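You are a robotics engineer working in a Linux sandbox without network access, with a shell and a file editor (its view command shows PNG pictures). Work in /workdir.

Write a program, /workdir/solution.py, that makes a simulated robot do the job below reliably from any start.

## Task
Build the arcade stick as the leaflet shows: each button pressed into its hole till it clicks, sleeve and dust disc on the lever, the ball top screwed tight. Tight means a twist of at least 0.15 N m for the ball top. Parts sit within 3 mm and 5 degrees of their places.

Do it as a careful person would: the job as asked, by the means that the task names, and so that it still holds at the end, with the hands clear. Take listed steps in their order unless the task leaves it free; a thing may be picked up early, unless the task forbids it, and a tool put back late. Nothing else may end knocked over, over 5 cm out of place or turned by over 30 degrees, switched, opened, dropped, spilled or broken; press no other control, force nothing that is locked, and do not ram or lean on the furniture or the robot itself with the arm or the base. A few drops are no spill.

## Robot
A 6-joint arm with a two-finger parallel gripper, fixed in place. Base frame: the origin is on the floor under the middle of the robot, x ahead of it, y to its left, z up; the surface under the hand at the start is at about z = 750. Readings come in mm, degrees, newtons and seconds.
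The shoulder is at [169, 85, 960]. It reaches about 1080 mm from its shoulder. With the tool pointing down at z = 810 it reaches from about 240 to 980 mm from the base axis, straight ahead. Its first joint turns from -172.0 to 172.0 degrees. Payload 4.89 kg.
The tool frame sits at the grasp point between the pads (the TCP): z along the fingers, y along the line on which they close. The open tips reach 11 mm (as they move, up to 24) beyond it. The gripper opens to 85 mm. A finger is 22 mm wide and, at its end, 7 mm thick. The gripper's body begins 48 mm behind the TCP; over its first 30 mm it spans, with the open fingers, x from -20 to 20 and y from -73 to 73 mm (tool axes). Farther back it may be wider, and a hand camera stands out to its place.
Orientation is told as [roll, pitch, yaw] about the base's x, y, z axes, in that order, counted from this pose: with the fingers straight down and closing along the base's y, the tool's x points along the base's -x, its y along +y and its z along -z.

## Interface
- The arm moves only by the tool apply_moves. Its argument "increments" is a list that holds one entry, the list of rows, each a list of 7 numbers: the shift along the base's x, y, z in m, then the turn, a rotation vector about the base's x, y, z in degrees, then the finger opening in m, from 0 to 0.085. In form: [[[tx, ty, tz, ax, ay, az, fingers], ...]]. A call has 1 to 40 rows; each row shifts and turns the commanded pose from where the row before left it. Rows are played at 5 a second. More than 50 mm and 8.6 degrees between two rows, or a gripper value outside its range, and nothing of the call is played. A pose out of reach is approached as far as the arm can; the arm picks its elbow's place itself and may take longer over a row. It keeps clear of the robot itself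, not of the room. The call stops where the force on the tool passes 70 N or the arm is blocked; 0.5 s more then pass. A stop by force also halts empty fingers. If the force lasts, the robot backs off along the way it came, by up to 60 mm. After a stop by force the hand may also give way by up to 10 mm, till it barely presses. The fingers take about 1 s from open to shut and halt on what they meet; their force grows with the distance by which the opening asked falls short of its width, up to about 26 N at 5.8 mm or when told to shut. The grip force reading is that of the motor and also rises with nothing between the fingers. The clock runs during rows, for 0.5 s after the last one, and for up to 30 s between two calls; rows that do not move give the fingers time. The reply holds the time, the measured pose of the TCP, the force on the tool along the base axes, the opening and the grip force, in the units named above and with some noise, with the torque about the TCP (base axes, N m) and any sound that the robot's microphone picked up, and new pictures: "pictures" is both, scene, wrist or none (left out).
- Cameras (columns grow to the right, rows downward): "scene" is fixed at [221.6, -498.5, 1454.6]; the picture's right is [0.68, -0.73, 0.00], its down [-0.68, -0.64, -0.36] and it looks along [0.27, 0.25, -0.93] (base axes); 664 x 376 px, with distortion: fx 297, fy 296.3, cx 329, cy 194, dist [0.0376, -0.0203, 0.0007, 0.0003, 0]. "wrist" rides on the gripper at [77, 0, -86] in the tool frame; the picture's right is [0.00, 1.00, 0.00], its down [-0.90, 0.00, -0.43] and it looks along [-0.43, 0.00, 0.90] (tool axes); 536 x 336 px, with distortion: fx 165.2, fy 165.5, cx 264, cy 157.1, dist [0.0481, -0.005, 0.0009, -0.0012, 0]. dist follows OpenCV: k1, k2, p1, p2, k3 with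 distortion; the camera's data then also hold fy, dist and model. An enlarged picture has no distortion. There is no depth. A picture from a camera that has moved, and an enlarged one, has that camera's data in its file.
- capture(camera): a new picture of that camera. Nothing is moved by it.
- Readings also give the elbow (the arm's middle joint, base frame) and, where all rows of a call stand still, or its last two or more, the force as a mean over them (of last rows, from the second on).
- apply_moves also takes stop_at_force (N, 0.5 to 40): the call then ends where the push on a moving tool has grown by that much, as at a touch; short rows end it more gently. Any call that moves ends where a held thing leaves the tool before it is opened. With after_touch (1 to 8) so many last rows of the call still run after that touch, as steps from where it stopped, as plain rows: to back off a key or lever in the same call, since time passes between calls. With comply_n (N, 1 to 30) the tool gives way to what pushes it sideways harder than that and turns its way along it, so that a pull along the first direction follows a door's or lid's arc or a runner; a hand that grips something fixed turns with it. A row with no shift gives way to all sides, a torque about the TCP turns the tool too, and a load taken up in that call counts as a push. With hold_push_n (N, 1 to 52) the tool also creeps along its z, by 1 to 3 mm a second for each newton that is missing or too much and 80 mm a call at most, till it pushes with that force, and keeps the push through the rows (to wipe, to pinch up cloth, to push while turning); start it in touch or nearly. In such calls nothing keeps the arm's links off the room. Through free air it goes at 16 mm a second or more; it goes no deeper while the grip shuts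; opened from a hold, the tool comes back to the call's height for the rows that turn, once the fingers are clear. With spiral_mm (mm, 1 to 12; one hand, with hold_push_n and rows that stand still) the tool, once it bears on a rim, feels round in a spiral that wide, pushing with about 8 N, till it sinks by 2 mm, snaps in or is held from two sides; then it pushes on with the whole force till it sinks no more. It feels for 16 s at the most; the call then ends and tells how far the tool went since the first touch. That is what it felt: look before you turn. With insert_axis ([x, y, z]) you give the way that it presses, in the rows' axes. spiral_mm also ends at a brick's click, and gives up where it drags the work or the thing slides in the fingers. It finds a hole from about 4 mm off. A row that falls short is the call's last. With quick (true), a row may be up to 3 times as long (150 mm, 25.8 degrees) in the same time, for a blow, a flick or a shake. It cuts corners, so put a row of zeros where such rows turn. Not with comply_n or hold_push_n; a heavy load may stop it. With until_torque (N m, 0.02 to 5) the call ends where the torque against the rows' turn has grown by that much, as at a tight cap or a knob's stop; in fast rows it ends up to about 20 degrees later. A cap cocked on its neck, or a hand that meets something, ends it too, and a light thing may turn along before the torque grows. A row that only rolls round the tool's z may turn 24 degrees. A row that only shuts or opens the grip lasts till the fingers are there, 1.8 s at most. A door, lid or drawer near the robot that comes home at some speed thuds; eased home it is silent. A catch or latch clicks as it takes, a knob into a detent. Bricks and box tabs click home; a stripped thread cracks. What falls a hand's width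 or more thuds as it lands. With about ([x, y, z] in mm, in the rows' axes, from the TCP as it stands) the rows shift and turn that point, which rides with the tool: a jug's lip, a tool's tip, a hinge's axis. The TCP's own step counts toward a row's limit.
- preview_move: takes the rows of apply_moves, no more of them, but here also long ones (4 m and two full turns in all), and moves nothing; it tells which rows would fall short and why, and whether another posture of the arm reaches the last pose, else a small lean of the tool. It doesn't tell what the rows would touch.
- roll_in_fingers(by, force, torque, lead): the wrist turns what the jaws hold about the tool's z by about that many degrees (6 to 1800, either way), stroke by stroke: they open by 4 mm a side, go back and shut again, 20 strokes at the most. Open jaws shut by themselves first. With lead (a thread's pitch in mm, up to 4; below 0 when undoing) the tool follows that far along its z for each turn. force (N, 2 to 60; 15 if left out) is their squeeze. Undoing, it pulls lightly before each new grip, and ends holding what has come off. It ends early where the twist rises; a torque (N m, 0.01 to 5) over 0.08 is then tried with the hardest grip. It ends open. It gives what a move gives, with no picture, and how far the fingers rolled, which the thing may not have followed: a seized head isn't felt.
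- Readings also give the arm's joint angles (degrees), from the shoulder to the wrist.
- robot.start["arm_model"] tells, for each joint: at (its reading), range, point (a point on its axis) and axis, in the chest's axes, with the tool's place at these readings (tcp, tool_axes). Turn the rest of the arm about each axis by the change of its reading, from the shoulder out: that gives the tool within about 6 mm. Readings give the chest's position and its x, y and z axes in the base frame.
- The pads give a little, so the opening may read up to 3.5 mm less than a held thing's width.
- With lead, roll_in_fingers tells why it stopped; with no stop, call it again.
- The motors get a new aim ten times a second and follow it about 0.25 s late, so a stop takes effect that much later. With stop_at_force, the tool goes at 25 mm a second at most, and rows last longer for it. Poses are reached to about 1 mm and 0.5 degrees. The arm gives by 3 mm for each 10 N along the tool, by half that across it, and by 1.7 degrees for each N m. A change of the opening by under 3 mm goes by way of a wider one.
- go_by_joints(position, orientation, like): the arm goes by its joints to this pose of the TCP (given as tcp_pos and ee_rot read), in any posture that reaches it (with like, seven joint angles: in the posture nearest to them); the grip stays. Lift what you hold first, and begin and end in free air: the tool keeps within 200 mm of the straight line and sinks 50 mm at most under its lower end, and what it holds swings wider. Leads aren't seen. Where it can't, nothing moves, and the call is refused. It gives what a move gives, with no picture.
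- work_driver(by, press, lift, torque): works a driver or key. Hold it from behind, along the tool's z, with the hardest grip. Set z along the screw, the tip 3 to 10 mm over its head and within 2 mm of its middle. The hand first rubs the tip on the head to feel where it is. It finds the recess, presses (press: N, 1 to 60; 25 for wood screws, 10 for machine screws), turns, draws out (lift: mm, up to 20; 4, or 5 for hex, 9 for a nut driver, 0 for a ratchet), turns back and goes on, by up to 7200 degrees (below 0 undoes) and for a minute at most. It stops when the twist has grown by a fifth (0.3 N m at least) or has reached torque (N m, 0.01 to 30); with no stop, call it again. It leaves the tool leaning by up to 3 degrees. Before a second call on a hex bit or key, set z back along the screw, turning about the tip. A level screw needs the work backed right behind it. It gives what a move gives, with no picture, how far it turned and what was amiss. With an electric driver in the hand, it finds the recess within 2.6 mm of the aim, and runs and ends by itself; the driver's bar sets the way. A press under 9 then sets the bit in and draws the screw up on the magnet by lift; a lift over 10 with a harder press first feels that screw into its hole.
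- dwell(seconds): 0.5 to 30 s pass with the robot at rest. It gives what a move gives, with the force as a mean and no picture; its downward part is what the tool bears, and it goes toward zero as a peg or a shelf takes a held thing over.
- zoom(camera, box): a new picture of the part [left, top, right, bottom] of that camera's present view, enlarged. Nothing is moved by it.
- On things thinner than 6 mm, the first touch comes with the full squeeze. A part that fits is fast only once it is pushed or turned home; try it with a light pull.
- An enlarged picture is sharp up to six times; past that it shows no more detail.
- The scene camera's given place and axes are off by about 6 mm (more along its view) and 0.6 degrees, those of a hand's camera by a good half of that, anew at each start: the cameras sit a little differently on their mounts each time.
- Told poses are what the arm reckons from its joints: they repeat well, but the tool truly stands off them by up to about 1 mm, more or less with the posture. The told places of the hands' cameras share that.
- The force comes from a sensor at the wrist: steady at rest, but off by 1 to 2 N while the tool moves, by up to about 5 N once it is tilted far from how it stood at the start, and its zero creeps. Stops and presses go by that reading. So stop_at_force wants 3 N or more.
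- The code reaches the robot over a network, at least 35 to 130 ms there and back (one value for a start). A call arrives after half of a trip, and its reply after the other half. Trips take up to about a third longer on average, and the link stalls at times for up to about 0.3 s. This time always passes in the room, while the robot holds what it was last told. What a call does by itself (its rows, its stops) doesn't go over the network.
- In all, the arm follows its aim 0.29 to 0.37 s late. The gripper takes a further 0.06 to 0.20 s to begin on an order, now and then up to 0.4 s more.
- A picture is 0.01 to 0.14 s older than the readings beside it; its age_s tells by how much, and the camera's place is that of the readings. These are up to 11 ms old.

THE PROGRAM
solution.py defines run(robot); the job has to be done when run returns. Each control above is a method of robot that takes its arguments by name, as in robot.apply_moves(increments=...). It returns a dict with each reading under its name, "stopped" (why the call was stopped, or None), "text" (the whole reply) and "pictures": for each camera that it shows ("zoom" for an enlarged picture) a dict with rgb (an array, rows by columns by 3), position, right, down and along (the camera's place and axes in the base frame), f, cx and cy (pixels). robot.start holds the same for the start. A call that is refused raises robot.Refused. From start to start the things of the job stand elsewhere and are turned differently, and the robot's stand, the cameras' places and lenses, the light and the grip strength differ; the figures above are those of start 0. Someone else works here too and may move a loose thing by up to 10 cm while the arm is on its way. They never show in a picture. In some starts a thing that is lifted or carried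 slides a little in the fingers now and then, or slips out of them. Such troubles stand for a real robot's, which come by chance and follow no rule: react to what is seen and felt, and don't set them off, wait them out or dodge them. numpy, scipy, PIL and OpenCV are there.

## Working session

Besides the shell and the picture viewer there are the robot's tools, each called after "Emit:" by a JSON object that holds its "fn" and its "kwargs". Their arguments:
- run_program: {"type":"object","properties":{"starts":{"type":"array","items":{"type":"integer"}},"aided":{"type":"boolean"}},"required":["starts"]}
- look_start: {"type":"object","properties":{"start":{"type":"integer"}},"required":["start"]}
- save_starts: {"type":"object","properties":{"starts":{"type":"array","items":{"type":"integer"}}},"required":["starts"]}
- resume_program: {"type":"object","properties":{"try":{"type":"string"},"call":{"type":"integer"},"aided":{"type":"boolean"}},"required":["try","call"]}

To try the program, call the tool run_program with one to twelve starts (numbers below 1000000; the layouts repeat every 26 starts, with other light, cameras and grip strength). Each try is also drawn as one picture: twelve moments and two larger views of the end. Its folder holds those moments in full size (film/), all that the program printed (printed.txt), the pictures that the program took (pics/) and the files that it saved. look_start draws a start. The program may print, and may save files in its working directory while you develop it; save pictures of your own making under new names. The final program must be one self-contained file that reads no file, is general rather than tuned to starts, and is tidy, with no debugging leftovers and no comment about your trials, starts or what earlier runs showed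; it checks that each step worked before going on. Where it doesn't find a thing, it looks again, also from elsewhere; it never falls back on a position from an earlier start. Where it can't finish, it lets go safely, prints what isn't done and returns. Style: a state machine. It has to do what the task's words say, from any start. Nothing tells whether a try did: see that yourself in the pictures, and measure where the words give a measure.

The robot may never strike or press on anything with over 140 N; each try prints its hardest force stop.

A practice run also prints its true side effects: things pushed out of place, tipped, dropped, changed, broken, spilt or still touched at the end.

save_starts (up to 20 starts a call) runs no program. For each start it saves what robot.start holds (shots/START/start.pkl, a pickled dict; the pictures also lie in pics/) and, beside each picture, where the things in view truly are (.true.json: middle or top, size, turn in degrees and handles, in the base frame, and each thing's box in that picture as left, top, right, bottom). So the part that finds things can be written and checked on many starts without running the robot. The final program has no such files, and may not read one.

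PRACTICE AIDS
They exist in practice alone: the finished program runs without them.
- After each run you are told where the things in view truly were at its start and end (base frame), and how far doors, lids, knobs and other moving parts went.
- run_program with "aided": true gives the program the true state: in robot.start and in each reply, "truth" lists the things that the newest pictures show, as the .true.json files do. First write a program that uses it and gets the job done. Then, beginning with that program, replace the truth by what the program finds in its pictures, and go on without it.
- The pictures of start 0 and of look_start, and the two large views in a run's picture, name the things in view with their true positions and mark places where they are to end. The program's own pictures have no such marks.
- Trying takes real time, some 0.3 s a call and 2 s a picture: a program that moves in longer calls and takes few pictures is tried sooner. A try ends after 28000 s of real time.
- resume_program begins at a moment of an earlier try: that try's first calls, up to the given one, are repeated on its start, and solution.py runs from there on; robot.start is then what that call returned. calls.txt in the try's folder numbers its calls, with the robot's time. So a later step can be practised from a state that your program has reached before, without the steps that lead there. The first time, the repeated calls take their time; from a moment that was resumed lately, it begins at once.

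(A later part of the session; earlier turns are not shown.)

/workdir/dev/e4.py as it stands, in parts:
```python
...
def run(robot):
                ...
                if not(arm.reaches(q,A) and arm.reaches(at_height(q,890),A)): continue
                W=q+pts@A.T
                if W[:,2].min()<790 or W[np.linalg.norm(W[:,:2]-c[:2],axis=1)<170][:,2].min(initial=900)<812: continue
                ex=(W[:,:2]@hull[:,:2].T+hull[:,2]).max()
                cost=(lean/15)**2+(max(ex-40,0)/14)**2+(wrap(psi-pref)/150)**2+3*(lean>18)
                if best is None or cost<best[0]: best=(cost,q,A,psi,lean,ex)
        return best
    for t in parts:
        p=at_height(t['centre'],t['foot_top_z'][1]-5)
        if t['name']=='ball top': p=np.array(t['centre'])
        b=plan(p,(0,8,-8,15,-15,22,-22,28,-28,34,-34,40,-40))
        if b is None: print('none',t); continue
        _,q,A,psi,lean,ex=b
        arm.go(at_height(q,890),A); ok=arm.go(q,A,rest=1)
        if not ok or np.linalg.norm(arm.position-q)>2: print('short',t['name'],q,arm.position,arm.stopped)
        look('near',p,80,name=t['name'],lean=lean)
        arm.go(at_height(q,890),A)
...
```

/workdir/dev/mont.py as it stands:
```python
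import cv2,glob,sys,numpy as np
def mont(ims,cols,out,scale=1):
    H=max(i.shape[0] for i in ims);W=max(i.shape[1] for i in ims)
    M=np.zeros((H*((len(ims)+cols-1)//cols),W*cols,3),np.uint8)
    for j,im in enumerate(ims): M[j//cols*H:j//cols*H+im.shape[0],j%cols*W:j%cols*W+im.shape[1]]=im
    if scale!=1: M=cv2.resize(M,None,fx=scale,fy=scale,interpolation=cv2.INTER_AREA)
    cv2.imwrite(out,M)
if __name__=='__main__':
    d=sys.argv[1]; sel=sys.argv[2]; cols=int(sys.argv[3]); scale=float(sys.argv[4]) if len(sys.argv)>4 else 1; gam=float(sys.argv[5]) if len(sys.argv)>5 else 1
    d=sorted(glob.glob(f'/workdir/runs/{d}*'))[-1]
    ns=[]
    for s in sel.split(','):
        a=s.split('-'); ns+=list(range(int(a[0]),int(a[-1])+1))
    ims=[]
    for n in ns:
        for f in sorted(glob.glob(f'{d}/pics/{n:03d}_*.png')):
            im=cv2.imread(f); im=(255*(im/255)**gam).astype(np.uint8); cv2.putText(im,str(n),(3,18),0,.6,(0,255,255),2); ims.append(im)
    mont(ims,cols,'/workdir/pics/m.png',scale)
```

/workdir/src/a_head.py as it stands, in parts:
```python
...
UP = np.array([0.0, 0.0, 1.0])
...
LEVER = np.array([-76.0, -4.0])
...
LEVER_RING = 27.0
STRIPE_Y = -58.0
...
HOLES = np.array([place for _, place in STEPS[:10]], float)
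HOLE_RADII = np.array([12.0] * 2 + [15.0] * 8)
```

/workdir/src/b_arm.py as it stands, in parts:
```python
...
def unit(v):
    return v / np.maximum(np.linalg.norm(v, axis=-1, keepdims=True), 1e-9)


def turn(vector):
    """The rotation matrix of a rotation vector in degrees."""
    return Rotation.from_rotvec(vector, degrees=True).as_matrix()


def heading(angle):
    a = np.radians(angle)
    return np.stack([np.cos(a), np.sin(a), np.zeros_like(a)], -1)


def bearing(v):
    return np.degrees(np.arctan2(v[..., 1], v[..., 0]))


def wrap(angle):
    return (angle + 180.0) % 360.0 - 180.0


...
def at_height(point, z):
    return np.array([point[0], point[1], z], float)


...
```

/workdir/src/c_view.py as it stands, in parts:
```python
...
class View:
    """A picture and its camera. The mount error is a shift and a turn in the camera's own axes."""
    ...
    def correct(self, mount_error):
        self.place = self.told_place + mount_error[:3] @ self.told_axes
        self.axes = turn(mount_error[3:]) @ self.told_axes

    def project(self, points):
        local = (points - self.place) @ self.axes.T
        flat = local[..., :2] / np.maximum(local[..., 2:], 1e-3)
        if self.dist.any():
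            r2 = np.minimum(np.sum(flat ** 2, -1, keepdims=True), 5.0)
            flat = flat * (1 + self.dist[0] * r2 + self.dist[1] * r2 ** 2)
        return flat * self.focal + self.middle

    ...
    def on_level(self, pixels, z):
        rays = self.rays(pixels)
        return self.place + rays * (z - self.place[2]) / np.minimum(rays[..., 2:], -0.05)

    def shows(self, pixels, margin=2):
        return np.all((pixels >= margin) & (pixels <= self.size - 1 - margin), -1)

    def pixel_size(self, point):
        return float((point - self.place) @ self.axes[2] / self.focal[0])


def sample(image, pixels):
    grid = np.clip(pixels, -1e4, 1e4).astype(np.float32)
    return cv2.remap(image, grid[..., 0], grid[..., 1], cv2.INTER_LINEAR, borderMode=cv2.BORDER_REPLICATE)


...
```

View /workdir/pics/m.png

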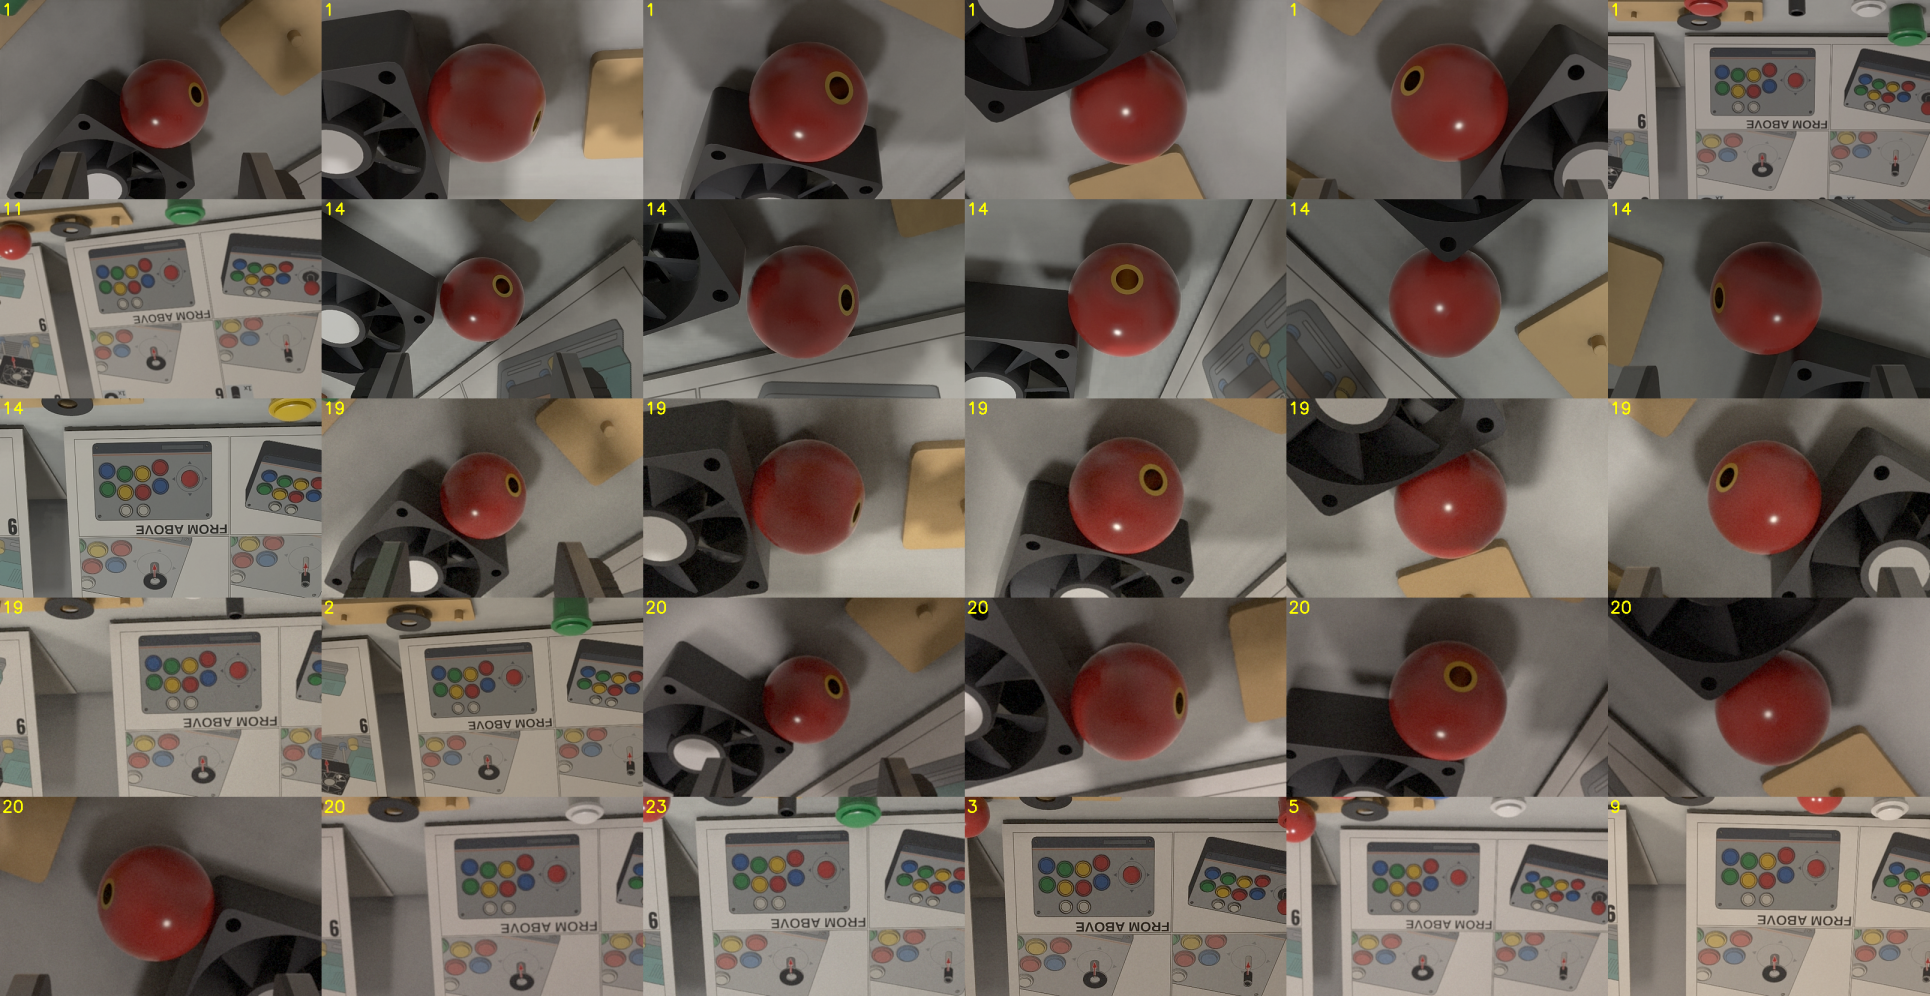

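```bash
cd /workdir && cat > src/d_case.py <<'EOF'

# ---------------------------------------------------------------- edges in pictures

@dataclass
class Edges:
    """Where a picture shows the lines that pass through some model points."""
    pixels: np.ndarray
    normals: np.ndarray
    found: np.ndarray

    def misses(self, view, points):
        return np.sum((view.project(points) - self.pixels) * self.normals, -1)[self.found]


def find_edges(view, points, across, along, reach, kind):
    """Searches across model lines for a thin dark "line", a "rise" in brightness, or "any" change of colour."""
    pixels = view.project(points)
    tangents = unit(view.project(points + 0.1 * along) - pixels)
    normals = tangents[:, ::-1] * [1, -1]
    normals *= np.sign(np.sum((view.project(points + 0.1 * across) - pixels) * normals, -1, keepdims=True) + 1e-9)
    scale = view.pixel_size(points.mean(0))
    steps = np.arange(-int(2 * reach / scale) - 10, int(2 * reach / scale) + 11) / 2
    lines = pixels[:, None] + steps[:, None] * normals[:, None]
    image = view.rgb.astype(np.float32)
    strips = np.mean([sample(image, lines + side * tangents[:, None]) for side in (-2, -1, 0, 1, 2)], 0)
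    strips = np.log(strips + 12)
    if kind == "line":
        grey = gaussian_filter1d(strips.mean(2), 1.5, axis=1)
        flank = int(np.clip(round(1.6 / scale), 4, 9))
        depth = np.minimum(np.roll(grey, flank, 1), np.roll(grey, -flank, 1)) - grey
        response = np.where(depth > 0.01, gaussian_filter1d(grey, 1.5, axis=1, order=2), 0) * 12
    elif kind == "rise":
        response = gaussian_filter1d(strips.min(2), 2.5, axis=1, order=1) * 2
    else:
        response = np.linalg.norm(gaussian_filter1d(strips, 2.2, axis=1, order=1), axis=2) * 4
    peaks = (response >= np.roll(response, 1, 1)) & (response >= np.roll(response, -1, 1))
    peaks &= np.abs(steps) <= reach / scale
    nearness = np.exp(-0.7 * (steps * scale / reach) ** 2)
    best = np.argmax(np.where(peaks, np.minimum(response, 0.6) * nearness, -1), 1).clip(1, len(steps) - 2)
    left, top, right = (response[np.arange(len(best)), best + i] for i in (-1, 0, 1))
    shift = steps[best] + 0.25 * np.clip((right - left) / np.maximum(2 * top - left - right, 1e-6), -1, 1)
    hits = pixels + shift[:, None] * normals
    return Edges(hits, normals, peaks.any(1) & (top > 0.035) & view.shows(hits, 4))


def robust_fit(misses, start, scale):
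    return least_squares(misses, start, loss="cauchy", f_scale=scale, max_nfev=30).x


class Plan:
    """A picture laid flat on a level: a map of it from above."""

    def __init__(self, view, z, middle, half, cell):
        self.cell = cell
        xs, ys = (np.arange(m - h, m + h, cell) for m, h in zip(middle[:2], np.broadcast_to(half, 2)))
        self.points = np.stack([*np.meshgrid(xs, ys), np.full((len(ys), len(xs)), z)], -1)
        pixels = view.project(self.points)
        self.seen = view.shows(pixels) & ((self.points - view.place) @ view.axes[2] > 1)
        blur = np.clip(0.45 * cell / max(view.pixel_size(at_height(middle, z)), 0.01), 0.4, 3.0)
        self.rgb = sample(cv2.GaussianBlur(view.rgb.astype(np.float32), (0, 0), blur), pixels)

    def slopes(self, image, blur):
        smooth = cv2.GaussianBlur(np.log(image + 12), (0, 0), blur)
        seen = self.seen if image.ndim == 2 else self.seen[..., None]
        return [np.gradient(smooth, axis=axis) * seen for axis in (1, 0)]

    def gather(self, fields, offsets, weights):
        """For each place, the mean of the weighted fields at the given offsets from it."""
        cells = np.rint(offsets[:, :2] / self.cell).astype(int)
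        half = np.abs(cells).max()
        total = 0
        for image, weight in zip(fields, weights):
            kernel = np.zeros((2 * half + 1, 2 * half + 1), np.float32)
            np.add.at(kernel, (cells[:, 1] + half, cells[:, 0] + half), weight / len(cells))
            total = total + cv2.filter2D(image.astype(np.float32), -1, kernel, borderType=cv2.BORDER_CONSTANT)
        return total


# ---------------------------------------------------------------- the case

def ring(middle, radius, count):
    """Points of a level circle and their outward directions, side by side."""
    outward = heading(np.arange(count) * 360.0 / count)
    return np.hstack([at_height(middle, 0) + radius * outward, outward])


STRIPE = np.array([[x, STRIPE_Y, 0, 0, 1, 0] for x in np.arange(-112.0, 113, 4)])


def case_marks(empty, fine):
    """The panel's marks as (points and directions, kind of edge); the holes' printed rings are the finest."""
    lever = ring(LEVER, LEVER_RING, 64)
    holes = [ring(HOLES[i], HOLE_RADII[i] + 2.5 * fine, 40) for i in empty]
    if fine:
        return [(np.vstack(holes + [lever]), "line"), (STRIPE, "rise")]
    return [(lever, "line"), (np.vstack(holes + [STRIPE]), "rise")]


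def on_case(pose, marks):
    """Takes marks to the base frame. A case's pose is x, y, the panel's z, and yaw."""
    axes = turn(UP * pose[3])
    return pose[:3] + marks[:, :3] @ axes.T, marks[:, 3:] @ axes.T


def case_point(pose, place, height=0.0):
    return pose[:3] + turn(UP * pose[3]) @ at_height(place, height)


def search_case(view, z, middle, half):
    """The pose at which the pattern of holes fits a picture best, and how well (0 to 1)."""
    plan = Plan(view, z, middle, half, 2.5)
    dx, dy = plan.slopes(plan.rgb.min(2), 1.0)
    strength = np.hypot(dx, dy) + 0.05
    marks = np.vstack([ring(place, radius, 24) for place, radius in zip(HOLES, HOLE_RADII)] + [STRIPE])
    best = (-1.0, None)
    for yaw in np.arange(0.0, 360.0, 3.0):
        offsets, outward = on_case(np.array([0, 0, 0, yaw]), marks)
        score = plan.gather([dx / strength, dy / strength], offsets, outward.T[:2])
        cell = np.unravel_index(score.argmax(), score.shape)
        if score[cell] > best[0]:
            best = (float(score[cell]), np.r_[plan.points[cell], yaw])
    return best


def case_edges(view, pose, empty, reach):
    sightings = []
    for marks, kind in case_marks(empty, fine=reach < 2):
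        points, across = on_case(pose, marks)
        sightings.append((marks, find_edges(view, points, across, np.cross(UP, across), reach, kind)))
    return sightings


def case_misses(view, pose, sightings):
    return np.concatenate([edges.misses(view, on_case(pose, marks)[0]) for marks, edges in sightings])


def fit_case(view, pose, empty, height_play=0.3):
    """Refines the case's pose in a picture. Returns the pose, the marks seen and the share of them that agree."""
    scale, z = view.pixel_size(pose[:3]), pose[2]
    for reach in (6.0, 3.0, 1.3, 0.9):
        sightings = case_edges(view, pose, empty, reach)
        pose = robust_fit(lambda p: np.r_[case_misses(view, p, sightings) * scale, (p[2] - z) / height_play * 0.1],
                          pose, reach / 6)
    shown = sum(view.shows(view.project(on_case(pose, marks)[0]), 4).sum() for marks, _ in sightings)
    agreeing = np.sum(np.abs(case_misses(view, pose, sightings)) * scale < 0.3)
    return pose, sightings, agreeing / max(shown, 80)


def calibrate(shots, pose):
    """The hand camera's mount error and the case's pose that explain all (view, marks seen), and the worst misfit."""
    def misses(values):
        for view, sightings in shots:
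            view.correct(values[:6])
            yield case_misses(view, values[6:], sightings) * view.pixel_size(values[6:9])

    spread = np.array([4, 4, 4, 0.5, 0.5, 0.5])
    values = least_squares(lambda v: np.concatenate([*misses(v), v[:6] / spread]), np.r_[np.zeros(6), pose],
                           loss="soft_l1", f_scale=0.5).x
    return values[:6], values[6:], max(np.median(np.abs(miss)) for miss in misses(values))

EOF
cat > dev/build.sh <<'EOF'
#!/bin/bash
cd /workdir; cat src/*.py > dev/sol.py
EOF
chmod +x dev/build.sh; dev/build.sh
cat > dev/t_case.py <<'EOF'
import sys,pickle,json,time,glob; sys.path.insert(0,'/workdir/dev')
from sol import *
np.set_printoptions(precision=2,suppress=True,linewidth=200)
for i in range(26):
    s=pickle.load(open(f'/workdir/shots/{i}/start.pkl','rb'))
    c=[x for x in json.load(open(f'/workdir/shots/{i}/pics/000_scene.true.json'))['things'] if 'case' in x['name']][0]
    out=[]
    for cam in('scene','wrist'):
        t=time.time()
        sc,p=search_case(View(s['pictures'][cam]),800,np.array([450,0]),[550,950])
        out.append(f"{cam} {sc:.2f} {p[:2]-c['centre'][:2]} {wrap(p[3]-c['yaw']):.0f} {time.time()-t:.1f}s")
    print(i,*out)
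EOF
python3 dev/t_case.py
cat > dev/t_cal.py <<'EOF'
import sys,pickle,json,time,glob; sys.path.insert(0,'/workdir/dev')
from sol import *
np.set_printoptions(precision=2,suppress=True,linewidth=200)
cals={}
for d in sorted(glob.glob('/workdir/runs/00[89]*/log.pkl')):
    L=pickle.load(open(d,'rb')); shots=[]; q=[]; tru=[]
    for l in L:
        if l['tag']!='cal': continue
        v=View(l['pic']); c=[x for x in l['truth'] if 'case' in x['name']][0]
        sc,p=search_case(v,800,l['aim'],220)
        p,s,share=fit_case(v,p,range(10),5); q.append((sc,share)); shots.append((v,s)); tru.append(c['centre'][:2])
    keep=[i for i in range(len(shots)) if tru[i]==tru[-1]]
    print(d.split('/')[-2],np.array(q).min(0),len(keep))
    e,p2,w=calibrate([shots[i] for i in keep],p); print('  all',e,p2-[*c['centre'][:2],0,0],wrap(p2[3]-c['yaw']).round(2),w.round(2))
    cals[d]=(e,p2)
    for sub in([0,2,4,5,7,8],[0,2,5,7,9]):
        e1,p1,w=calibrate([shots[i] for i in sub if i in keep],p); print('     ',e1-e,p1-p2,w.round(2))
pickle.dump(cals,open('/workdir/dev/cals.pkl','wb'))
EOF
python3 dev/t_cal.py
```

```text
0 scene 0.85 [ 0. -3.] 0 2.0s wrist 0.83 [0. 2.] 0 2.0s
1 scene 0.73 [10.  -9.5] 0 1.9s wrist 0.56 [-2.5 -4.5] 0 1.9s
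2 scene 0.77 [-3.5  1. ] -1 2.0s wrist 0.28 [486.5 271. ] 98 1.9s
3 scene 0.84 [ 0.5 -4.5] -2 1.9s wrist 0.84 [ 0.5 -2. ] 1 1.9s
4 scene 0.85 [ 4.5 -0.5] 0 2.0s wrist 0.84 [-5.5 -5.5] 0 2.0s
5 scene 0.83 [3.5 5. ] 1 1.9s wrist 0.76 [-1.5 -2.5] 1 2.0s
6 scene 0.80 [2. 8.] 2 2.0s wrist 0.84 [-0.5 -2. ] -1 1.9s
7 scene 0.76 [ 3.  -0.5] -1 2.0s wrist 0.80 [ 0.5 -0.5] -1 1.9s
8 scene 0.81 [-4. -1.] -1 1.9s wrist 0.82 [-4.   1.5] -1 1.9s
9 scene 0.83 [ 0. -6.] 0 1.9s wrist 0.84 [-5. -1.] 0 2.0s
10 scene 0.84 [-1.  1.] 1 1.9s wrist 0.81 [-6. -4.] 1 1.9s
11 scene 0.84 [2.5 0.5] -2 1.9s wrist 0.26 [ 430.  -484.5] -176 1.9s
12 scene 0.87 [-1.   2.5] 0 1.9s wrist 0.79 [ 1.5 -2.5] 0 2.1s
13 scene 0.81 [2.5 5. ] -1 1.9s wrist 0.84 [-5.   2.5] -1 1.9s
14 scene 0.82 [ 2. 13.] -1 1.9s wrist 0.84 [-3.  -9.5] -1 1.9s
15 scene 0.85 [3. 4.] -1 2.0s wrist 0.31 [   3.  -213.5] 101 1.9s
16 scene 0.80 [-11.5   8.5] 0 1.9s wrist 0.81 [ 1.  -1.5] 0 1.9s
17 scene 0.81 [10.  -5.5] 0 1.9s wrist 0.73 [-2.5  2. ] 0 1.9s
18 scene 0.75 [-2.   1.5] -1 1.9s wrist 0.80 [-2. -1.] -1 1.9s
19 scene 0.86 [-2. -3.] -1 2.0s wrist 0.79 [ 0.5 -3. ] -1 1.9s
20 scene 0.84 [-5.5 16. ] -1 1.9s wrist 0.62 [ 7. -4.] 2 1.9s
21 scene 0.82 [10. 14.] -1 2.0s wrist 0.82 [ 5. -6.] -1 2.0s
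22 scene 0.80 [-2.5 -0.5] 0 2.0s wrist 0.83 [ 5.  -0.5] 0 2.0s
23 scene 0.85 [-1. 11.] 1 2.0s wrist 0.76 [-3.5 -4. ] 1 1.9s
24 scene 0.86 [-11.5  -3. ] -1 1.9s wrist 0.77 [-4.  2.] -1 1.9s
25 scene 0.84 [ 4.5 -5.5] 1 1.8s wrist 0.65 [-3.  -5.5] 1 1.8s
008_start13 [0.72 0.91] 10
  all [-1.72  1.02  1.61  0.31  0.25 -0.07] [ -0.27   1.09 799.78  70.31] 0.31 0.16
      [ 0.24 -0.5   0.28  0.07  0.06 -0.03] [ 0.08  0.05 -0.4  -0.05] 0.11
      [ 0.07 -0.15  0.08  0.02  0.02  0.02] [-0.   -0.01  0.01  0.01] 0.18
009_start1 [0.56 0.92] 8
  all [-1.06 -2.68  1.71  0.2  -0.16  0.17] [ -0.76   0.07 800.06 274.11] 0.11 0.13
      [-0.14  0.12  0.12 -0.06 -0.02 -0.08] [ 0.03  0.03 -0.08 -0.05] 0.1
      [ 0.2   0.29 -0.11 -0.08  0.07 -0.02] [ 0.06  0.21  0.33 -0.04] 0.06
009_start11 [0.72 0.77] 10
  all [ 0.62 -1.28 -1.86  0.21 -0.56 -0.2 ] [ -0.36  -0.16 799.82  85.83] -0.17 0.21
      [-0.01 -0.57  0.38  0.09  0.01 -0.1 ] [ 0.    0.12 -0.3  -0.1 ] 0.09
      [-0.08 -0.54  0.26  0.09 -0.02 -0.06] [ 0.    0.12 -0.18 -0.05] 0.12
009_start14 [0.73 0.91] 10
  all [ 1.26  0.35 -6.66 -0.02 -0.21 -0.14] [ -0.25   0.93 800.   274.5 ] 0.5 0.11
      [-0.16  0.41 -0.12 -0.06 -0.06  0.08] [-0.11 -0.    0.24  0.1 ] 0.11
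      [-0.1   0.12 -0.06 -0.02 -0.02  0.  ] [-0.05 -0.04  0.08  0.01] 0.1
009_start19 [0.76 0.82] 10
  all [-1.44  0.35 -3.86 -0.16 -0.29 -0.12] [ -0.84  -0.76 800.02  21.92] -0.08 0.2
      [-0.46 -0.09 -0.11  0.02 -0.02 -0.28] [-0.12  0.2   0.17 -0.25] 0.11
      [-0.67 -0.28 -0.1   0.05 -0.19  0.06] [-0.01  0.07 -0.03  0.11] 0.11
009_start2 [0.79 0.86] 10
  all [-3.56 -0.98 -5.96 -0.28  0.01  0.08] [  0.54   0.7  799.65 136.12] 0.12 0.18
      [-0.35  0.01 -0.2   0.   -0.01 -0.19] [-0.12 -0.02  0.14 -0.16] 0.12
      [-0.37  0.01 -0.08  0.   -0.19  0.35] [-0.03  0.19  0.06  0.42] 0.12
009_start20 [0.78 0.78] 10
  all [-0.63  0.14 -0.05 -0.24  0.04 -0.16] [  1.86  -0.75 800.02  52.22] 0.22 0.18
      [ 0.03  0.05 -0.09 -0.   -0.01  0.06] [ 0.01 -0.01  0.1   0.05] 0.11
      [ 0.26 -0.35  0.24  0.06  0.    0.14] [ 0.14 -0.09 -0.18  0.13] 0.12
009_start23 [0.74 0.91] 10
  all [-0.24  1.06 -3.72 -0.14 -0.24  0.02] [ -0.27   0.84 800.22 275.01] 0.01 0.22
      [ 0.62 -0.11  0.25  0.02  0.04  0.28] [ 0.07 -0.09 -0.22  0.24] 0.13
      [ 0.56 -0.36  0.55  0.06  0.2  -0.19] [ 0.36 -0.02 -0.39 -0.24] 0.07
009_start3 [0.76 0.96] 10
  all [ 0.67 -1.1  -2.33 -0.18  0.17 -0.05] [ -0.27  -0.51 799.54 265.64] -0.36 0.13
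      [-0.35  0.08 -0.09 -0.01 -0.05 -0.1 ] [-0.04  0.08  0.19 -0.07] 0.09
      [-0.22 -0.23  0.09  0.04 -0.04 -0.08] [ 0.02  0.11 -0.12 -0.04] 0.1
009_start5 [0.75 0.89] 10
  all [ 1.68 -0.67 -3.21  0.22  0.03 -0.16] [  0.07   0.75 799.97 191.03] 0.03 0.16
      [ 0.06 -0.22  0.04  0.04  0.04 -0.12] [ 0.02  0.01 -0.07 -0.13] 0.12
      [ 0.02 -0.32  0.01  0.05 -0.05  0.16] [-0.02  0.1  -0.06  0.17] 0.15
009_start9 [0.74 0.95] 10
  all [-1.69  3.79  2.34 -0.   -0.22 -0.1 ] [  0.73  -0.42 799.91  89.83] -0.17 0.16
      [ 0.16 -0.47  0.36  0.06  0.04 -0.02] [-0.09 -0.13 -0.36 -0.05] 0.09
      [ 0.13  0.03  0.1  -0.01 -0.06  0.24] [0.09 0.   0.01 0.24] 0.12
```

```bash
cd /workdir && cat > /tmp/a.py <<'EOF'
import sys,pickle,json,time,glob; sys.path.insert(0,'/workdir/dev')
from sol import *
from mont import mont
np.set_printoptions(precision=2,suppress=True,linewidth=200)
cals=pickle.load(open('/workdir/dev/cals.pkl','rb'))
A=[];lev=[]
for d,(e,p) in cals.items():
    if 'start1/' in d: continue
    L=pickle.load(open(d,'rb')); r=[]
    for l in L:
        if l['tag']!='cal': continue
        v=View(l['pic'],e); q,s,sh=fit_case(v,p,range(10),5)
        T=turn(UP*-float(bearing(l['aim']-[60,0,0])))
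        r.append(np.r_[T@(case_point(q,(40,10))-case_point(p,(40,10))),q[3]-p[3]])
        m,ed=s[0]; k=np.zeros(len(m),bool); k[-64:]=True; k&=ed.found
        if k.sum()>50:
            W=(v.on_level(ed.pixels[k],q[2])-q[:3])@turn(UP*q[3])
            lev.append(least_squares(lambda c:np.linalg.norm(W[:,:2]-c[:2],axis=1)-c[2],[-76,-4,27],loss='cauchy',f_scale=.2).x)
    A.append(r)
A=np.array(A); print(np.c_[A.mean(0),A.std(0)]); print(np.median(lev,0),np.std(lev,0))
L=pickle.load(open('/workdir/runs/006_start0/log.pkl','rb'))
ims=[]
for i in(0,1,7,8):
    im=L[i]['pic']['rgb'][50:290,150:390]; im=cv2.resize(im,None,fx=2,fy=2,interpolation=cv2.INTER_CUBIC); ims.append((255*(im[...,::-1]/im.max())**.7).astype(np.uint8))
d='/workdir/runs/009_start5/log.pkl'
for l in pickle.load(open(d,'rb')):
    if l['tag']=='near' and l['name'] in('small white button','yellow arcade button'):
        im=l['pic']['rgb'][50:290,150:390]; im=cv2.resize(im,None,fx=2,fy=2,interpolation=cv2.INTER_CUBIC); ims.append((255*(im[...,::-1]/im.max())**.9).astype(np.uint8))
mont(ims,4,'/workdir/pics/m.png')
EOF
python3 /tmp/a.py
```

```text
[[-0.02 -0.02 -0.    0.    0.03  0.06  0.13  0.02]
 [-0.05 -0.01 -0.06 -0.01  0.08  0.09  0.14  0.01]
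 [-0.02  0.08  0.09 -0.    0.08  0.12  0.14  0.02]
 [-0.03 -0.01 -0.05  0.01  0.14  0.07  0.16  0.01]
 [ 0.03 -0.04  0.05 -0.    0.1   0.08  0.15  0.02]
 [-0.03 -0.    0.03  0.01  0.14  0.17  0.1   0.02]
 [ 0.03 -0.01 -0.07 -0.01  0.05  0.09  0.13  0.02]
 [ 0.08 -0.01  0.02 -0.    0.09  0.08  0.09  0.03]
 [-0.    0.01 -0.02 -0.01  0.07  0.08  0.18  0.02]
 [-0.04 -0.    0.04  0.02  0.05  0.12  0.16  0.02]]
[-75.96  -3.95  26.88] [0.07 0.04 0.03]
```

View /workdir/pics/m.png

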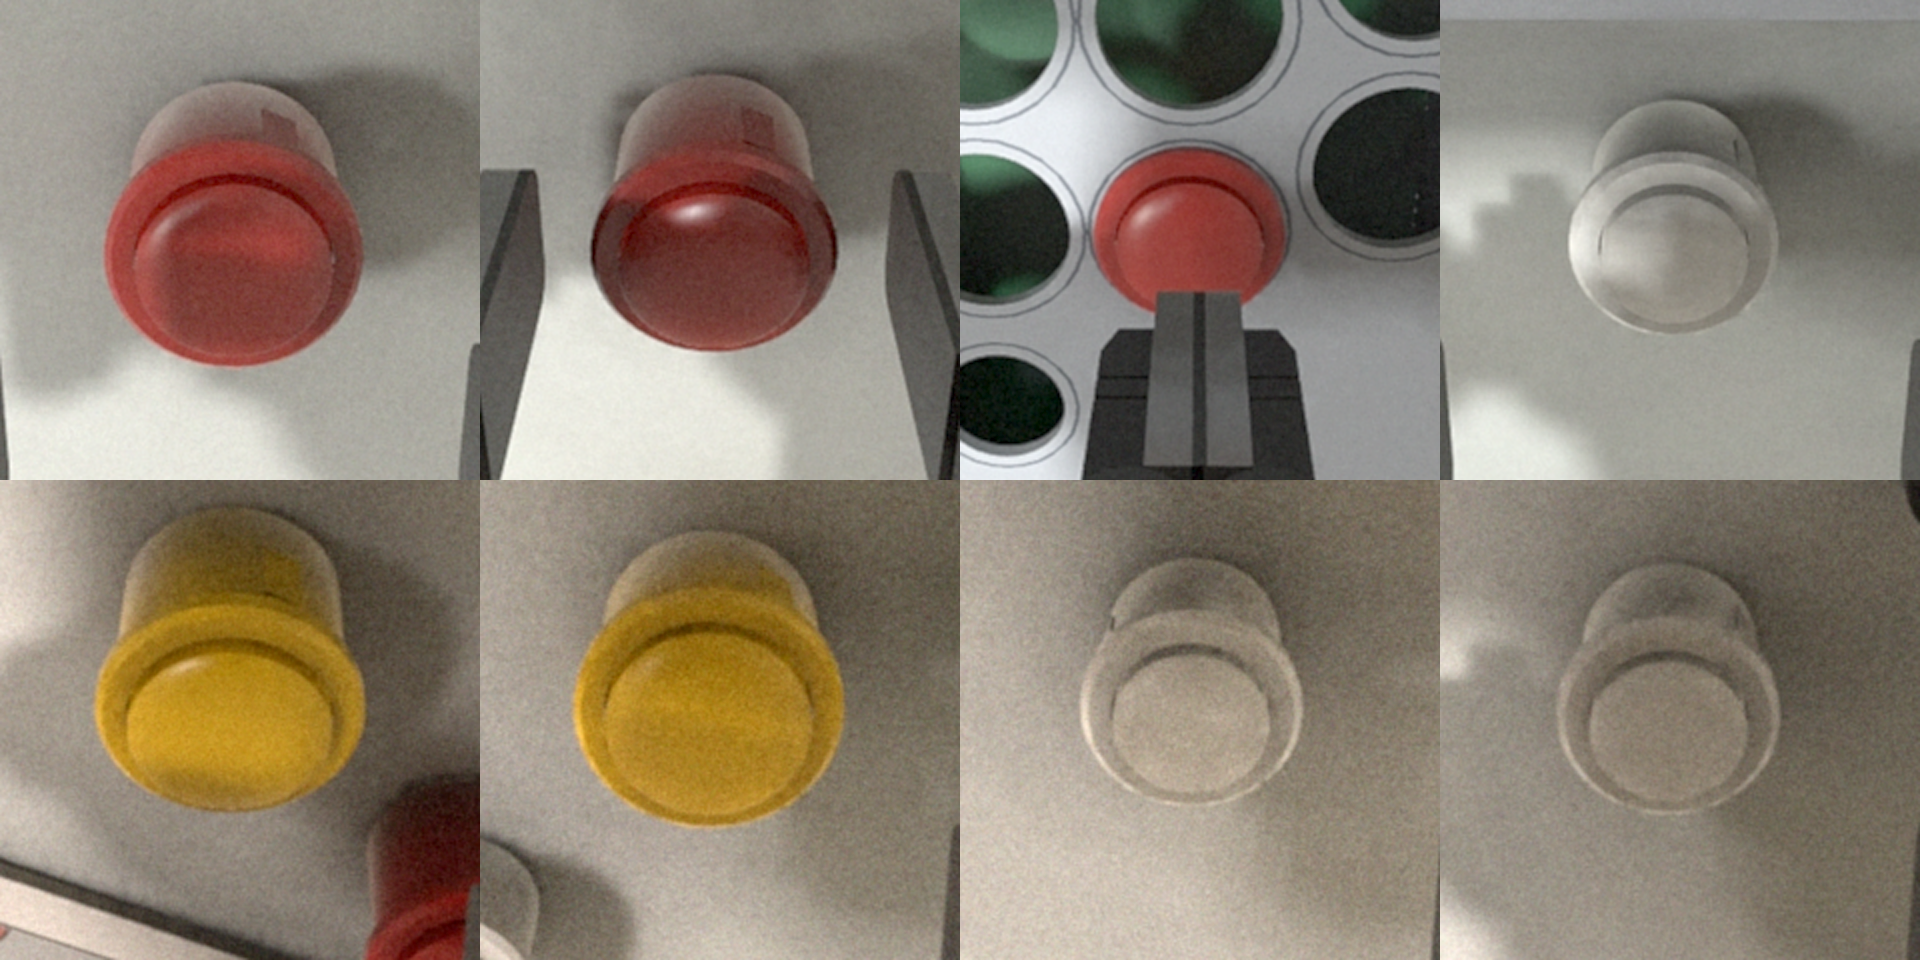

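```bash
cd /workdir && cat > src/e_parts.py <<'EOF'

# ---------------------------------------------------------------- the loose parts

@dataclass(frozen=True)
class Shape:
    """A part as a stack of drums (radius, bottom, top) along its axis, counted from where it is gripped."""
    drums: tuple
    foot: float
    radius: float
    bore: float = 0.0


BUTTON = Shape(((14.7, -25.7, -1.7), (16.55, -1.7, 1.4), (12.4, 1.4, 4.4)), foot=25.7, radius=16.55)
SMALL_BUTTON = Shape(((11.7, -22.7, -1.7), (13.5, -1.7, 1.4), (9.4, 1.4, 4.4)), foot=22.7, radius=13.5)
SLEEVE = Shape(((7.0, -12.5, 12.5),), foot=12.5, radius=7.0, bore=4.8)
DISC = Shape(((19.0, -1.0, 1.0),), foot=1.0, radius=19.0, bore=7.4)
BALL = Shape((), foot=16.9, radius=17.5)
SHAPES = dict(white=SMALL_BUTTON, red=BUTTON, yellow=BUTTON, green=BUTTON, blue=BUTTON,
              sleeve=SLEEVE, disc=DISC, ball=BALL)
COLOURS = dict(sleeve="black", disc="black", ball="red")


def square_to(axis):
    first = unit(np.cross(axis, UP if abs(axis[2]) < 0.9 else [1.0, 0.0, 0.0]))
    return first, np.cross(axis, first)


def circle(middle, axis, radius, spacing):
    """Points of a circle and its tangents there."""
    first, second = square_to(axis)
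    angles = np.linspace(0, 2 * np.pi, int(2 * np.pi * radius / spacing), endpoint=False)[:, None]
    outward = np.cos(angles) * first + np.sin(angles) * second
    return middle + radius * outward, np.cross(axis, outward)


def outline(shape, middle, axis, camera, spacing=1.5):
    """The edges of a part that a camera sees, as points and tangents."""
    sight = unit(camera - middle)
    if shape is BALL:
        near = shape.radius / np.linalg.norm(camera - middle)
        return circle(middle + sight * shape.radius * near, sight, shape.radius * np.sqrt(1 - near ** 2), spacing)
    lines = []
    side = unit(np.cross(axis, sight))
    for radius, bottom, top in shape.drums:
        for level in (bottom, top):
            lines.append(circle(middle + level * axis, axis, radius, spacing))
            if shape.bore:
                lines.append(circle(middle + level * axis, axis, shape.bore, spacing))
        levels = np.arange(bottom + 2, top - 1, spacing / max(np.linalg.norm(np.cross(axis, sight)), 0.01))[:, None]
        for sign in (-1, 1):
            lines.append((middle + levels * axis + sign * radius * side, np.tile(axis, (len(levels), 1))))
    points, tangents = (np.vstack(part) for part in zip(*lines))
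    onward = points[:, None] - middle + unit(camera - points)[:, None] * np.geomspace(0.4, 36, 22)[:, None]
    levels = onward @ axis
    radii = np.linalg.norm(onward - levels[..., None] * axis, axis=-1)
    hidden = np.zeros(len(points), bool)
    for radius, bottom, top in shape.drums:
        inside = (radii < radius - 0.05) & (radii > shape.bore + 0.05) & (levels > bottom - 0.01) & (levels < top + 0.01)
        hidden |= inside.any(1)
    return points[~hidden], tangents[~hidden]


def edge_field(view, blur):
    """The direction of the edges at each pixel as a doubled angle; faint where they are lost in the grain."""
    smooth = cv2.GaussianBlur(np.log(view.rgb.astype(np.float32) + 12), (0, 0), blur)
    dy, dx = np.gradient(smooth, axis=(0, 1))
    xx, yy, xy = (dx * dx).sum(2), (dy * dy).sum(2), (dx * dy).sum(2)
    power = xx + yy + 4 * np.median(xx + yy) + 1e-6
    return (xx - yy) / power, 2 * xy / power


def match_outline(view, fields, shape, middle, axis, reach):
    """Slides a part's outline over the picture; returns how well it fits at best (0 to 1), and the pixel of its middle."""
    points, tangents = outline(shape, middle, axis, view.place)
    centre = view.project(middle)
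    pixels = view.project(points)
    angles = 2 * np.radians(bearing(view.project(points + 0.1 * tangents) - pixels) + 90)
    offsets = np.rint(pixels - centre).astype(int)
    half, span = np.abs(offsets).max(), int(reach / view.pixel_size(middle)) + 1
    corner = np.rint(centre).astype(int) - span - half
    size = 2 * (span + half) + 1
    score = 0
    for image, weights in zip(fields, (np.cos(angles), np.sin(angles))):
        kernel = np.zeros((2 * half + 1, 2 * half + 1), np.float32)
        np.add.at(kernel, (offsets[:, 1] + half, offsets[:, 0] + half), weights / len(weights))
        patch = cv2.warpAffine(image, np.c_[np.eye(2), -corner].astype(float), (size, size), flags=cv2.INTER_NEAREST)
        score = score + cv2.matchTemplate(patch, kernel, cv2.TM_CCORR)
    _, best, _, place = cv2.minMaxLoc(score)
    return best, corner + half + np.array(place, float)


def fit_outline(view, shape, middle, axis, shifts, turns=(), reaches=(2.0, 1.0, 0.6)):
    """Refines a part's pose. Shifts (mm) and turns (degrees) are the ways it may be off, each as long as is likely.

    Returns its middle, its axis and the share of its outline that the picture confirms.
    """
    shifts, turns = np.reshape(shifts, (-1, 3)), np.reshape(turns, (-1, 3))
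    scale = view.pixel_size(middle)
    values = np.zeros(len(shifts) + len(turns))

    def posed(values):
        return middle + values[:len(shifts)] @ shifts, turn(values[len(shifts):] @ turns)

    for reach in reaches:
        place, rotation = posed(values)
        points, tangents = outline(shape, place, rotation @ axis, view.place, 1.0)
        edges = find_edges(view, points, points - place, tangents, max(reach, 1.5 * scale), "any")
        local = (points - place) @ rotation

        def misses(values):
            place, rotation = posed(values)
            return edges.misses(view, place + local @ rotation.T) * scale

        values = robust_fit(lambda v: np.r_[misses(v), 0.3 * v], values, max(reach / 3, 0.5 * scale))
    place, rotation = posed(values)
    return place, rotation @ axis, np.sum(np.abs(misses(values)) < max(0.3, 0.8 * scale)) / len(points)

EOF
dev/build.sh
cat > /tmp/a.py <<'EOF'
import sys,pickle,json,time,glob; sys.path.insert(0,'/workdir/dev')
from sol import *
from mont import mont
np.set_printoptions(precision=2,suppress=True,linewidth=200)
cals=pickle.load(open('/workdir/dev/cals.pkl','rb'))
def kind(n): return {'small':'white','lever':'sleeve','dust':'disc'}.get(n.split()[0],n.split()[0])
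res={};prof={}
for d,(e,p) in cals.items():
    for l in pickle.load(open(d,'rb')):
        if l['tag']!='near': continue
        k=kind(l['name']); sh=SHAPES[k]
        t=min([x for x in l['truth'] if x['name']==l['name']],key=lambda x:np.linalg.norm(x['centre']-l['aim']))
        if np.linalg.norm((t['centre']-l['aim'])[:2])>5 or t['tilt']: continue
        v=View(l['pic'],e); z=t['foot_top_z'][0]+sh.foot+p[2]-800
        m=at_height(t['centre'],z)
        sc,px=match_outline(v,edge_field(v,2),sh,m,UP,25); m1=v.on_level(px,z)
        m2,_,share=fit_outline(v,sh,m1,UP,np.diag([5,5,.01]))
        m3,_,share3=fit_outline(v,sh,m2,UP,np.diag([5,5,5]),reaches=(1,.6))
        T=turn(UP*-float(bearing(m-v.place)))
        res.setdefault(k,[]).append(np.r_[sc,share,(T@(m2-m))[:2],T@(m3-m2)])
        # edge strength as a function of (radius, level) on near and far sides
        if k in('white','red','yellow','blue','green'):
            g=np.log(v.rgb.astype(np.float32)+12); g=cv2.GaussianBlur(g,(0,0),1); dy,dx=np.gradient(g,axis=(0,1)); G=np.sqrt((dx**2+dy**2).sum(2)); G=G/(G+3*np.median(G))
            rs=np.arange(7,19,.1); zs=np.arange(-29,8,.1); a=heading(np.arange(0,360,6.)) 
            Pp=m2+rs[None,:,None,None]*a[None,None]+zs[:,None,None,None]*UP
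            S=sample(G,v.project(Pp).reshape(len(zs),-1,2)).reshape(len(zs),len(rs),-1).mean(2)
            prof.setdefault(k=='white',[]).append(S)
for k,r in res.items():
    r=np.array(r); print(k,len(r),'min',r[:,:2].min(0),'mean',r.mean(0),'sd',r[:,2:].std(0),'max',abs(r[:,2:]).max(0))
for w,S in prof.items():
    S=np.mean(S,0); pk=np.argwhere((S==maximum_filter(S,9))); pk=sorted(pk,key=lambda i:-S[tuple(i)])[:7]
    print(w,[(round(float(rs[j]),1),round(float(zs[i]),1),round(float(S[i,j]),2)) for i,j in pk])
EOF
python3 /tmp/a.py
```

```text
sleeve 10 min [0.8  0.38] mean [ 0.87  0.51  0.08  0.41  3.71 -0.09 -6.21] sd [0.74 0.65 0.56 0.09 0.49] max [1.04 1.61 4.43 0.24 6.99]
disc 11 min [0.79 0.84] mean [ 0.88  0.88  0.05  0.38  0.34  0.   -0.54] sd [0.85 0.84 0.13 0.01 0.18] max [1.45 1.88 0.63 0.03 0.93]
blue 22 min [0.72 0.65] mean [ 0.8   0.72  0.07  0.62  0.76  0.   -1.85] sd [0.87 0.74 0.26 0.02 0.48] max [1.35 1.99 1.18 0.05 2.73]
red 21 min [0.66 0.58] mean [ 0.78  0.72 -0.32  0.32  0.83 -0.01 -2.03] sd [0.86 0.82 0.32 0.03 0.62] max [1.85 1.7  1.32 0.08 2.93]
yellow 21 min [0.73 0.64] mean [ 0.81  0.72 -0.11  0.12  0.77  0.03 -1.71] sd [0.82 0.9  0.48 0.04 0.89] max [2.07 1.73 1.89 0.11 3.47]
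green 21 min [0.63 0.59] mean [ 0.79  0.71  0.05  0.3   0.88 -0.   -2.01] sd [0.84 0.74 0.3  0.02 0.6 ] max [1.32 1.77 1.4  0.05 3.06]
white 20 min [0.6 0.7] mean [ 0.7   0.81 -0.16  0.53 -0.19 -0.    0.38] sd [0.81 0.73 0.21 0.   0.4 ] max [1.55 2.   0.73 0.01 1.35]
ball 6 min [0.75 0.47] mean [ 0.83  0.52 -0.5   0.46  1.68 -0.21 -3.1 ] sd [0.6  1.01 0.53 0.34 0.59] max [1.22 1.58 2.66 0.55 4.28]
False [(16.5, 0.6, 0.75), (12.4, 4.7, 0.71), (15.6, 2.1, 0.68), (13.0, 6.2, 0.64), (12.9, 2.6, 0.63), (13.9, 5.0, 0.61), (14.6, -23.8, 0.58)]
True [(13.6, 1.0, 0.68), (9.4, 4.6, 0.64), (11.8, -20.0, 0.57), (10.1, 3.2, 0.54), (10.0, 6.1, 0.54), (12.5, 2.1, 0.53), (11.0, 4.8, 0.51)]
```

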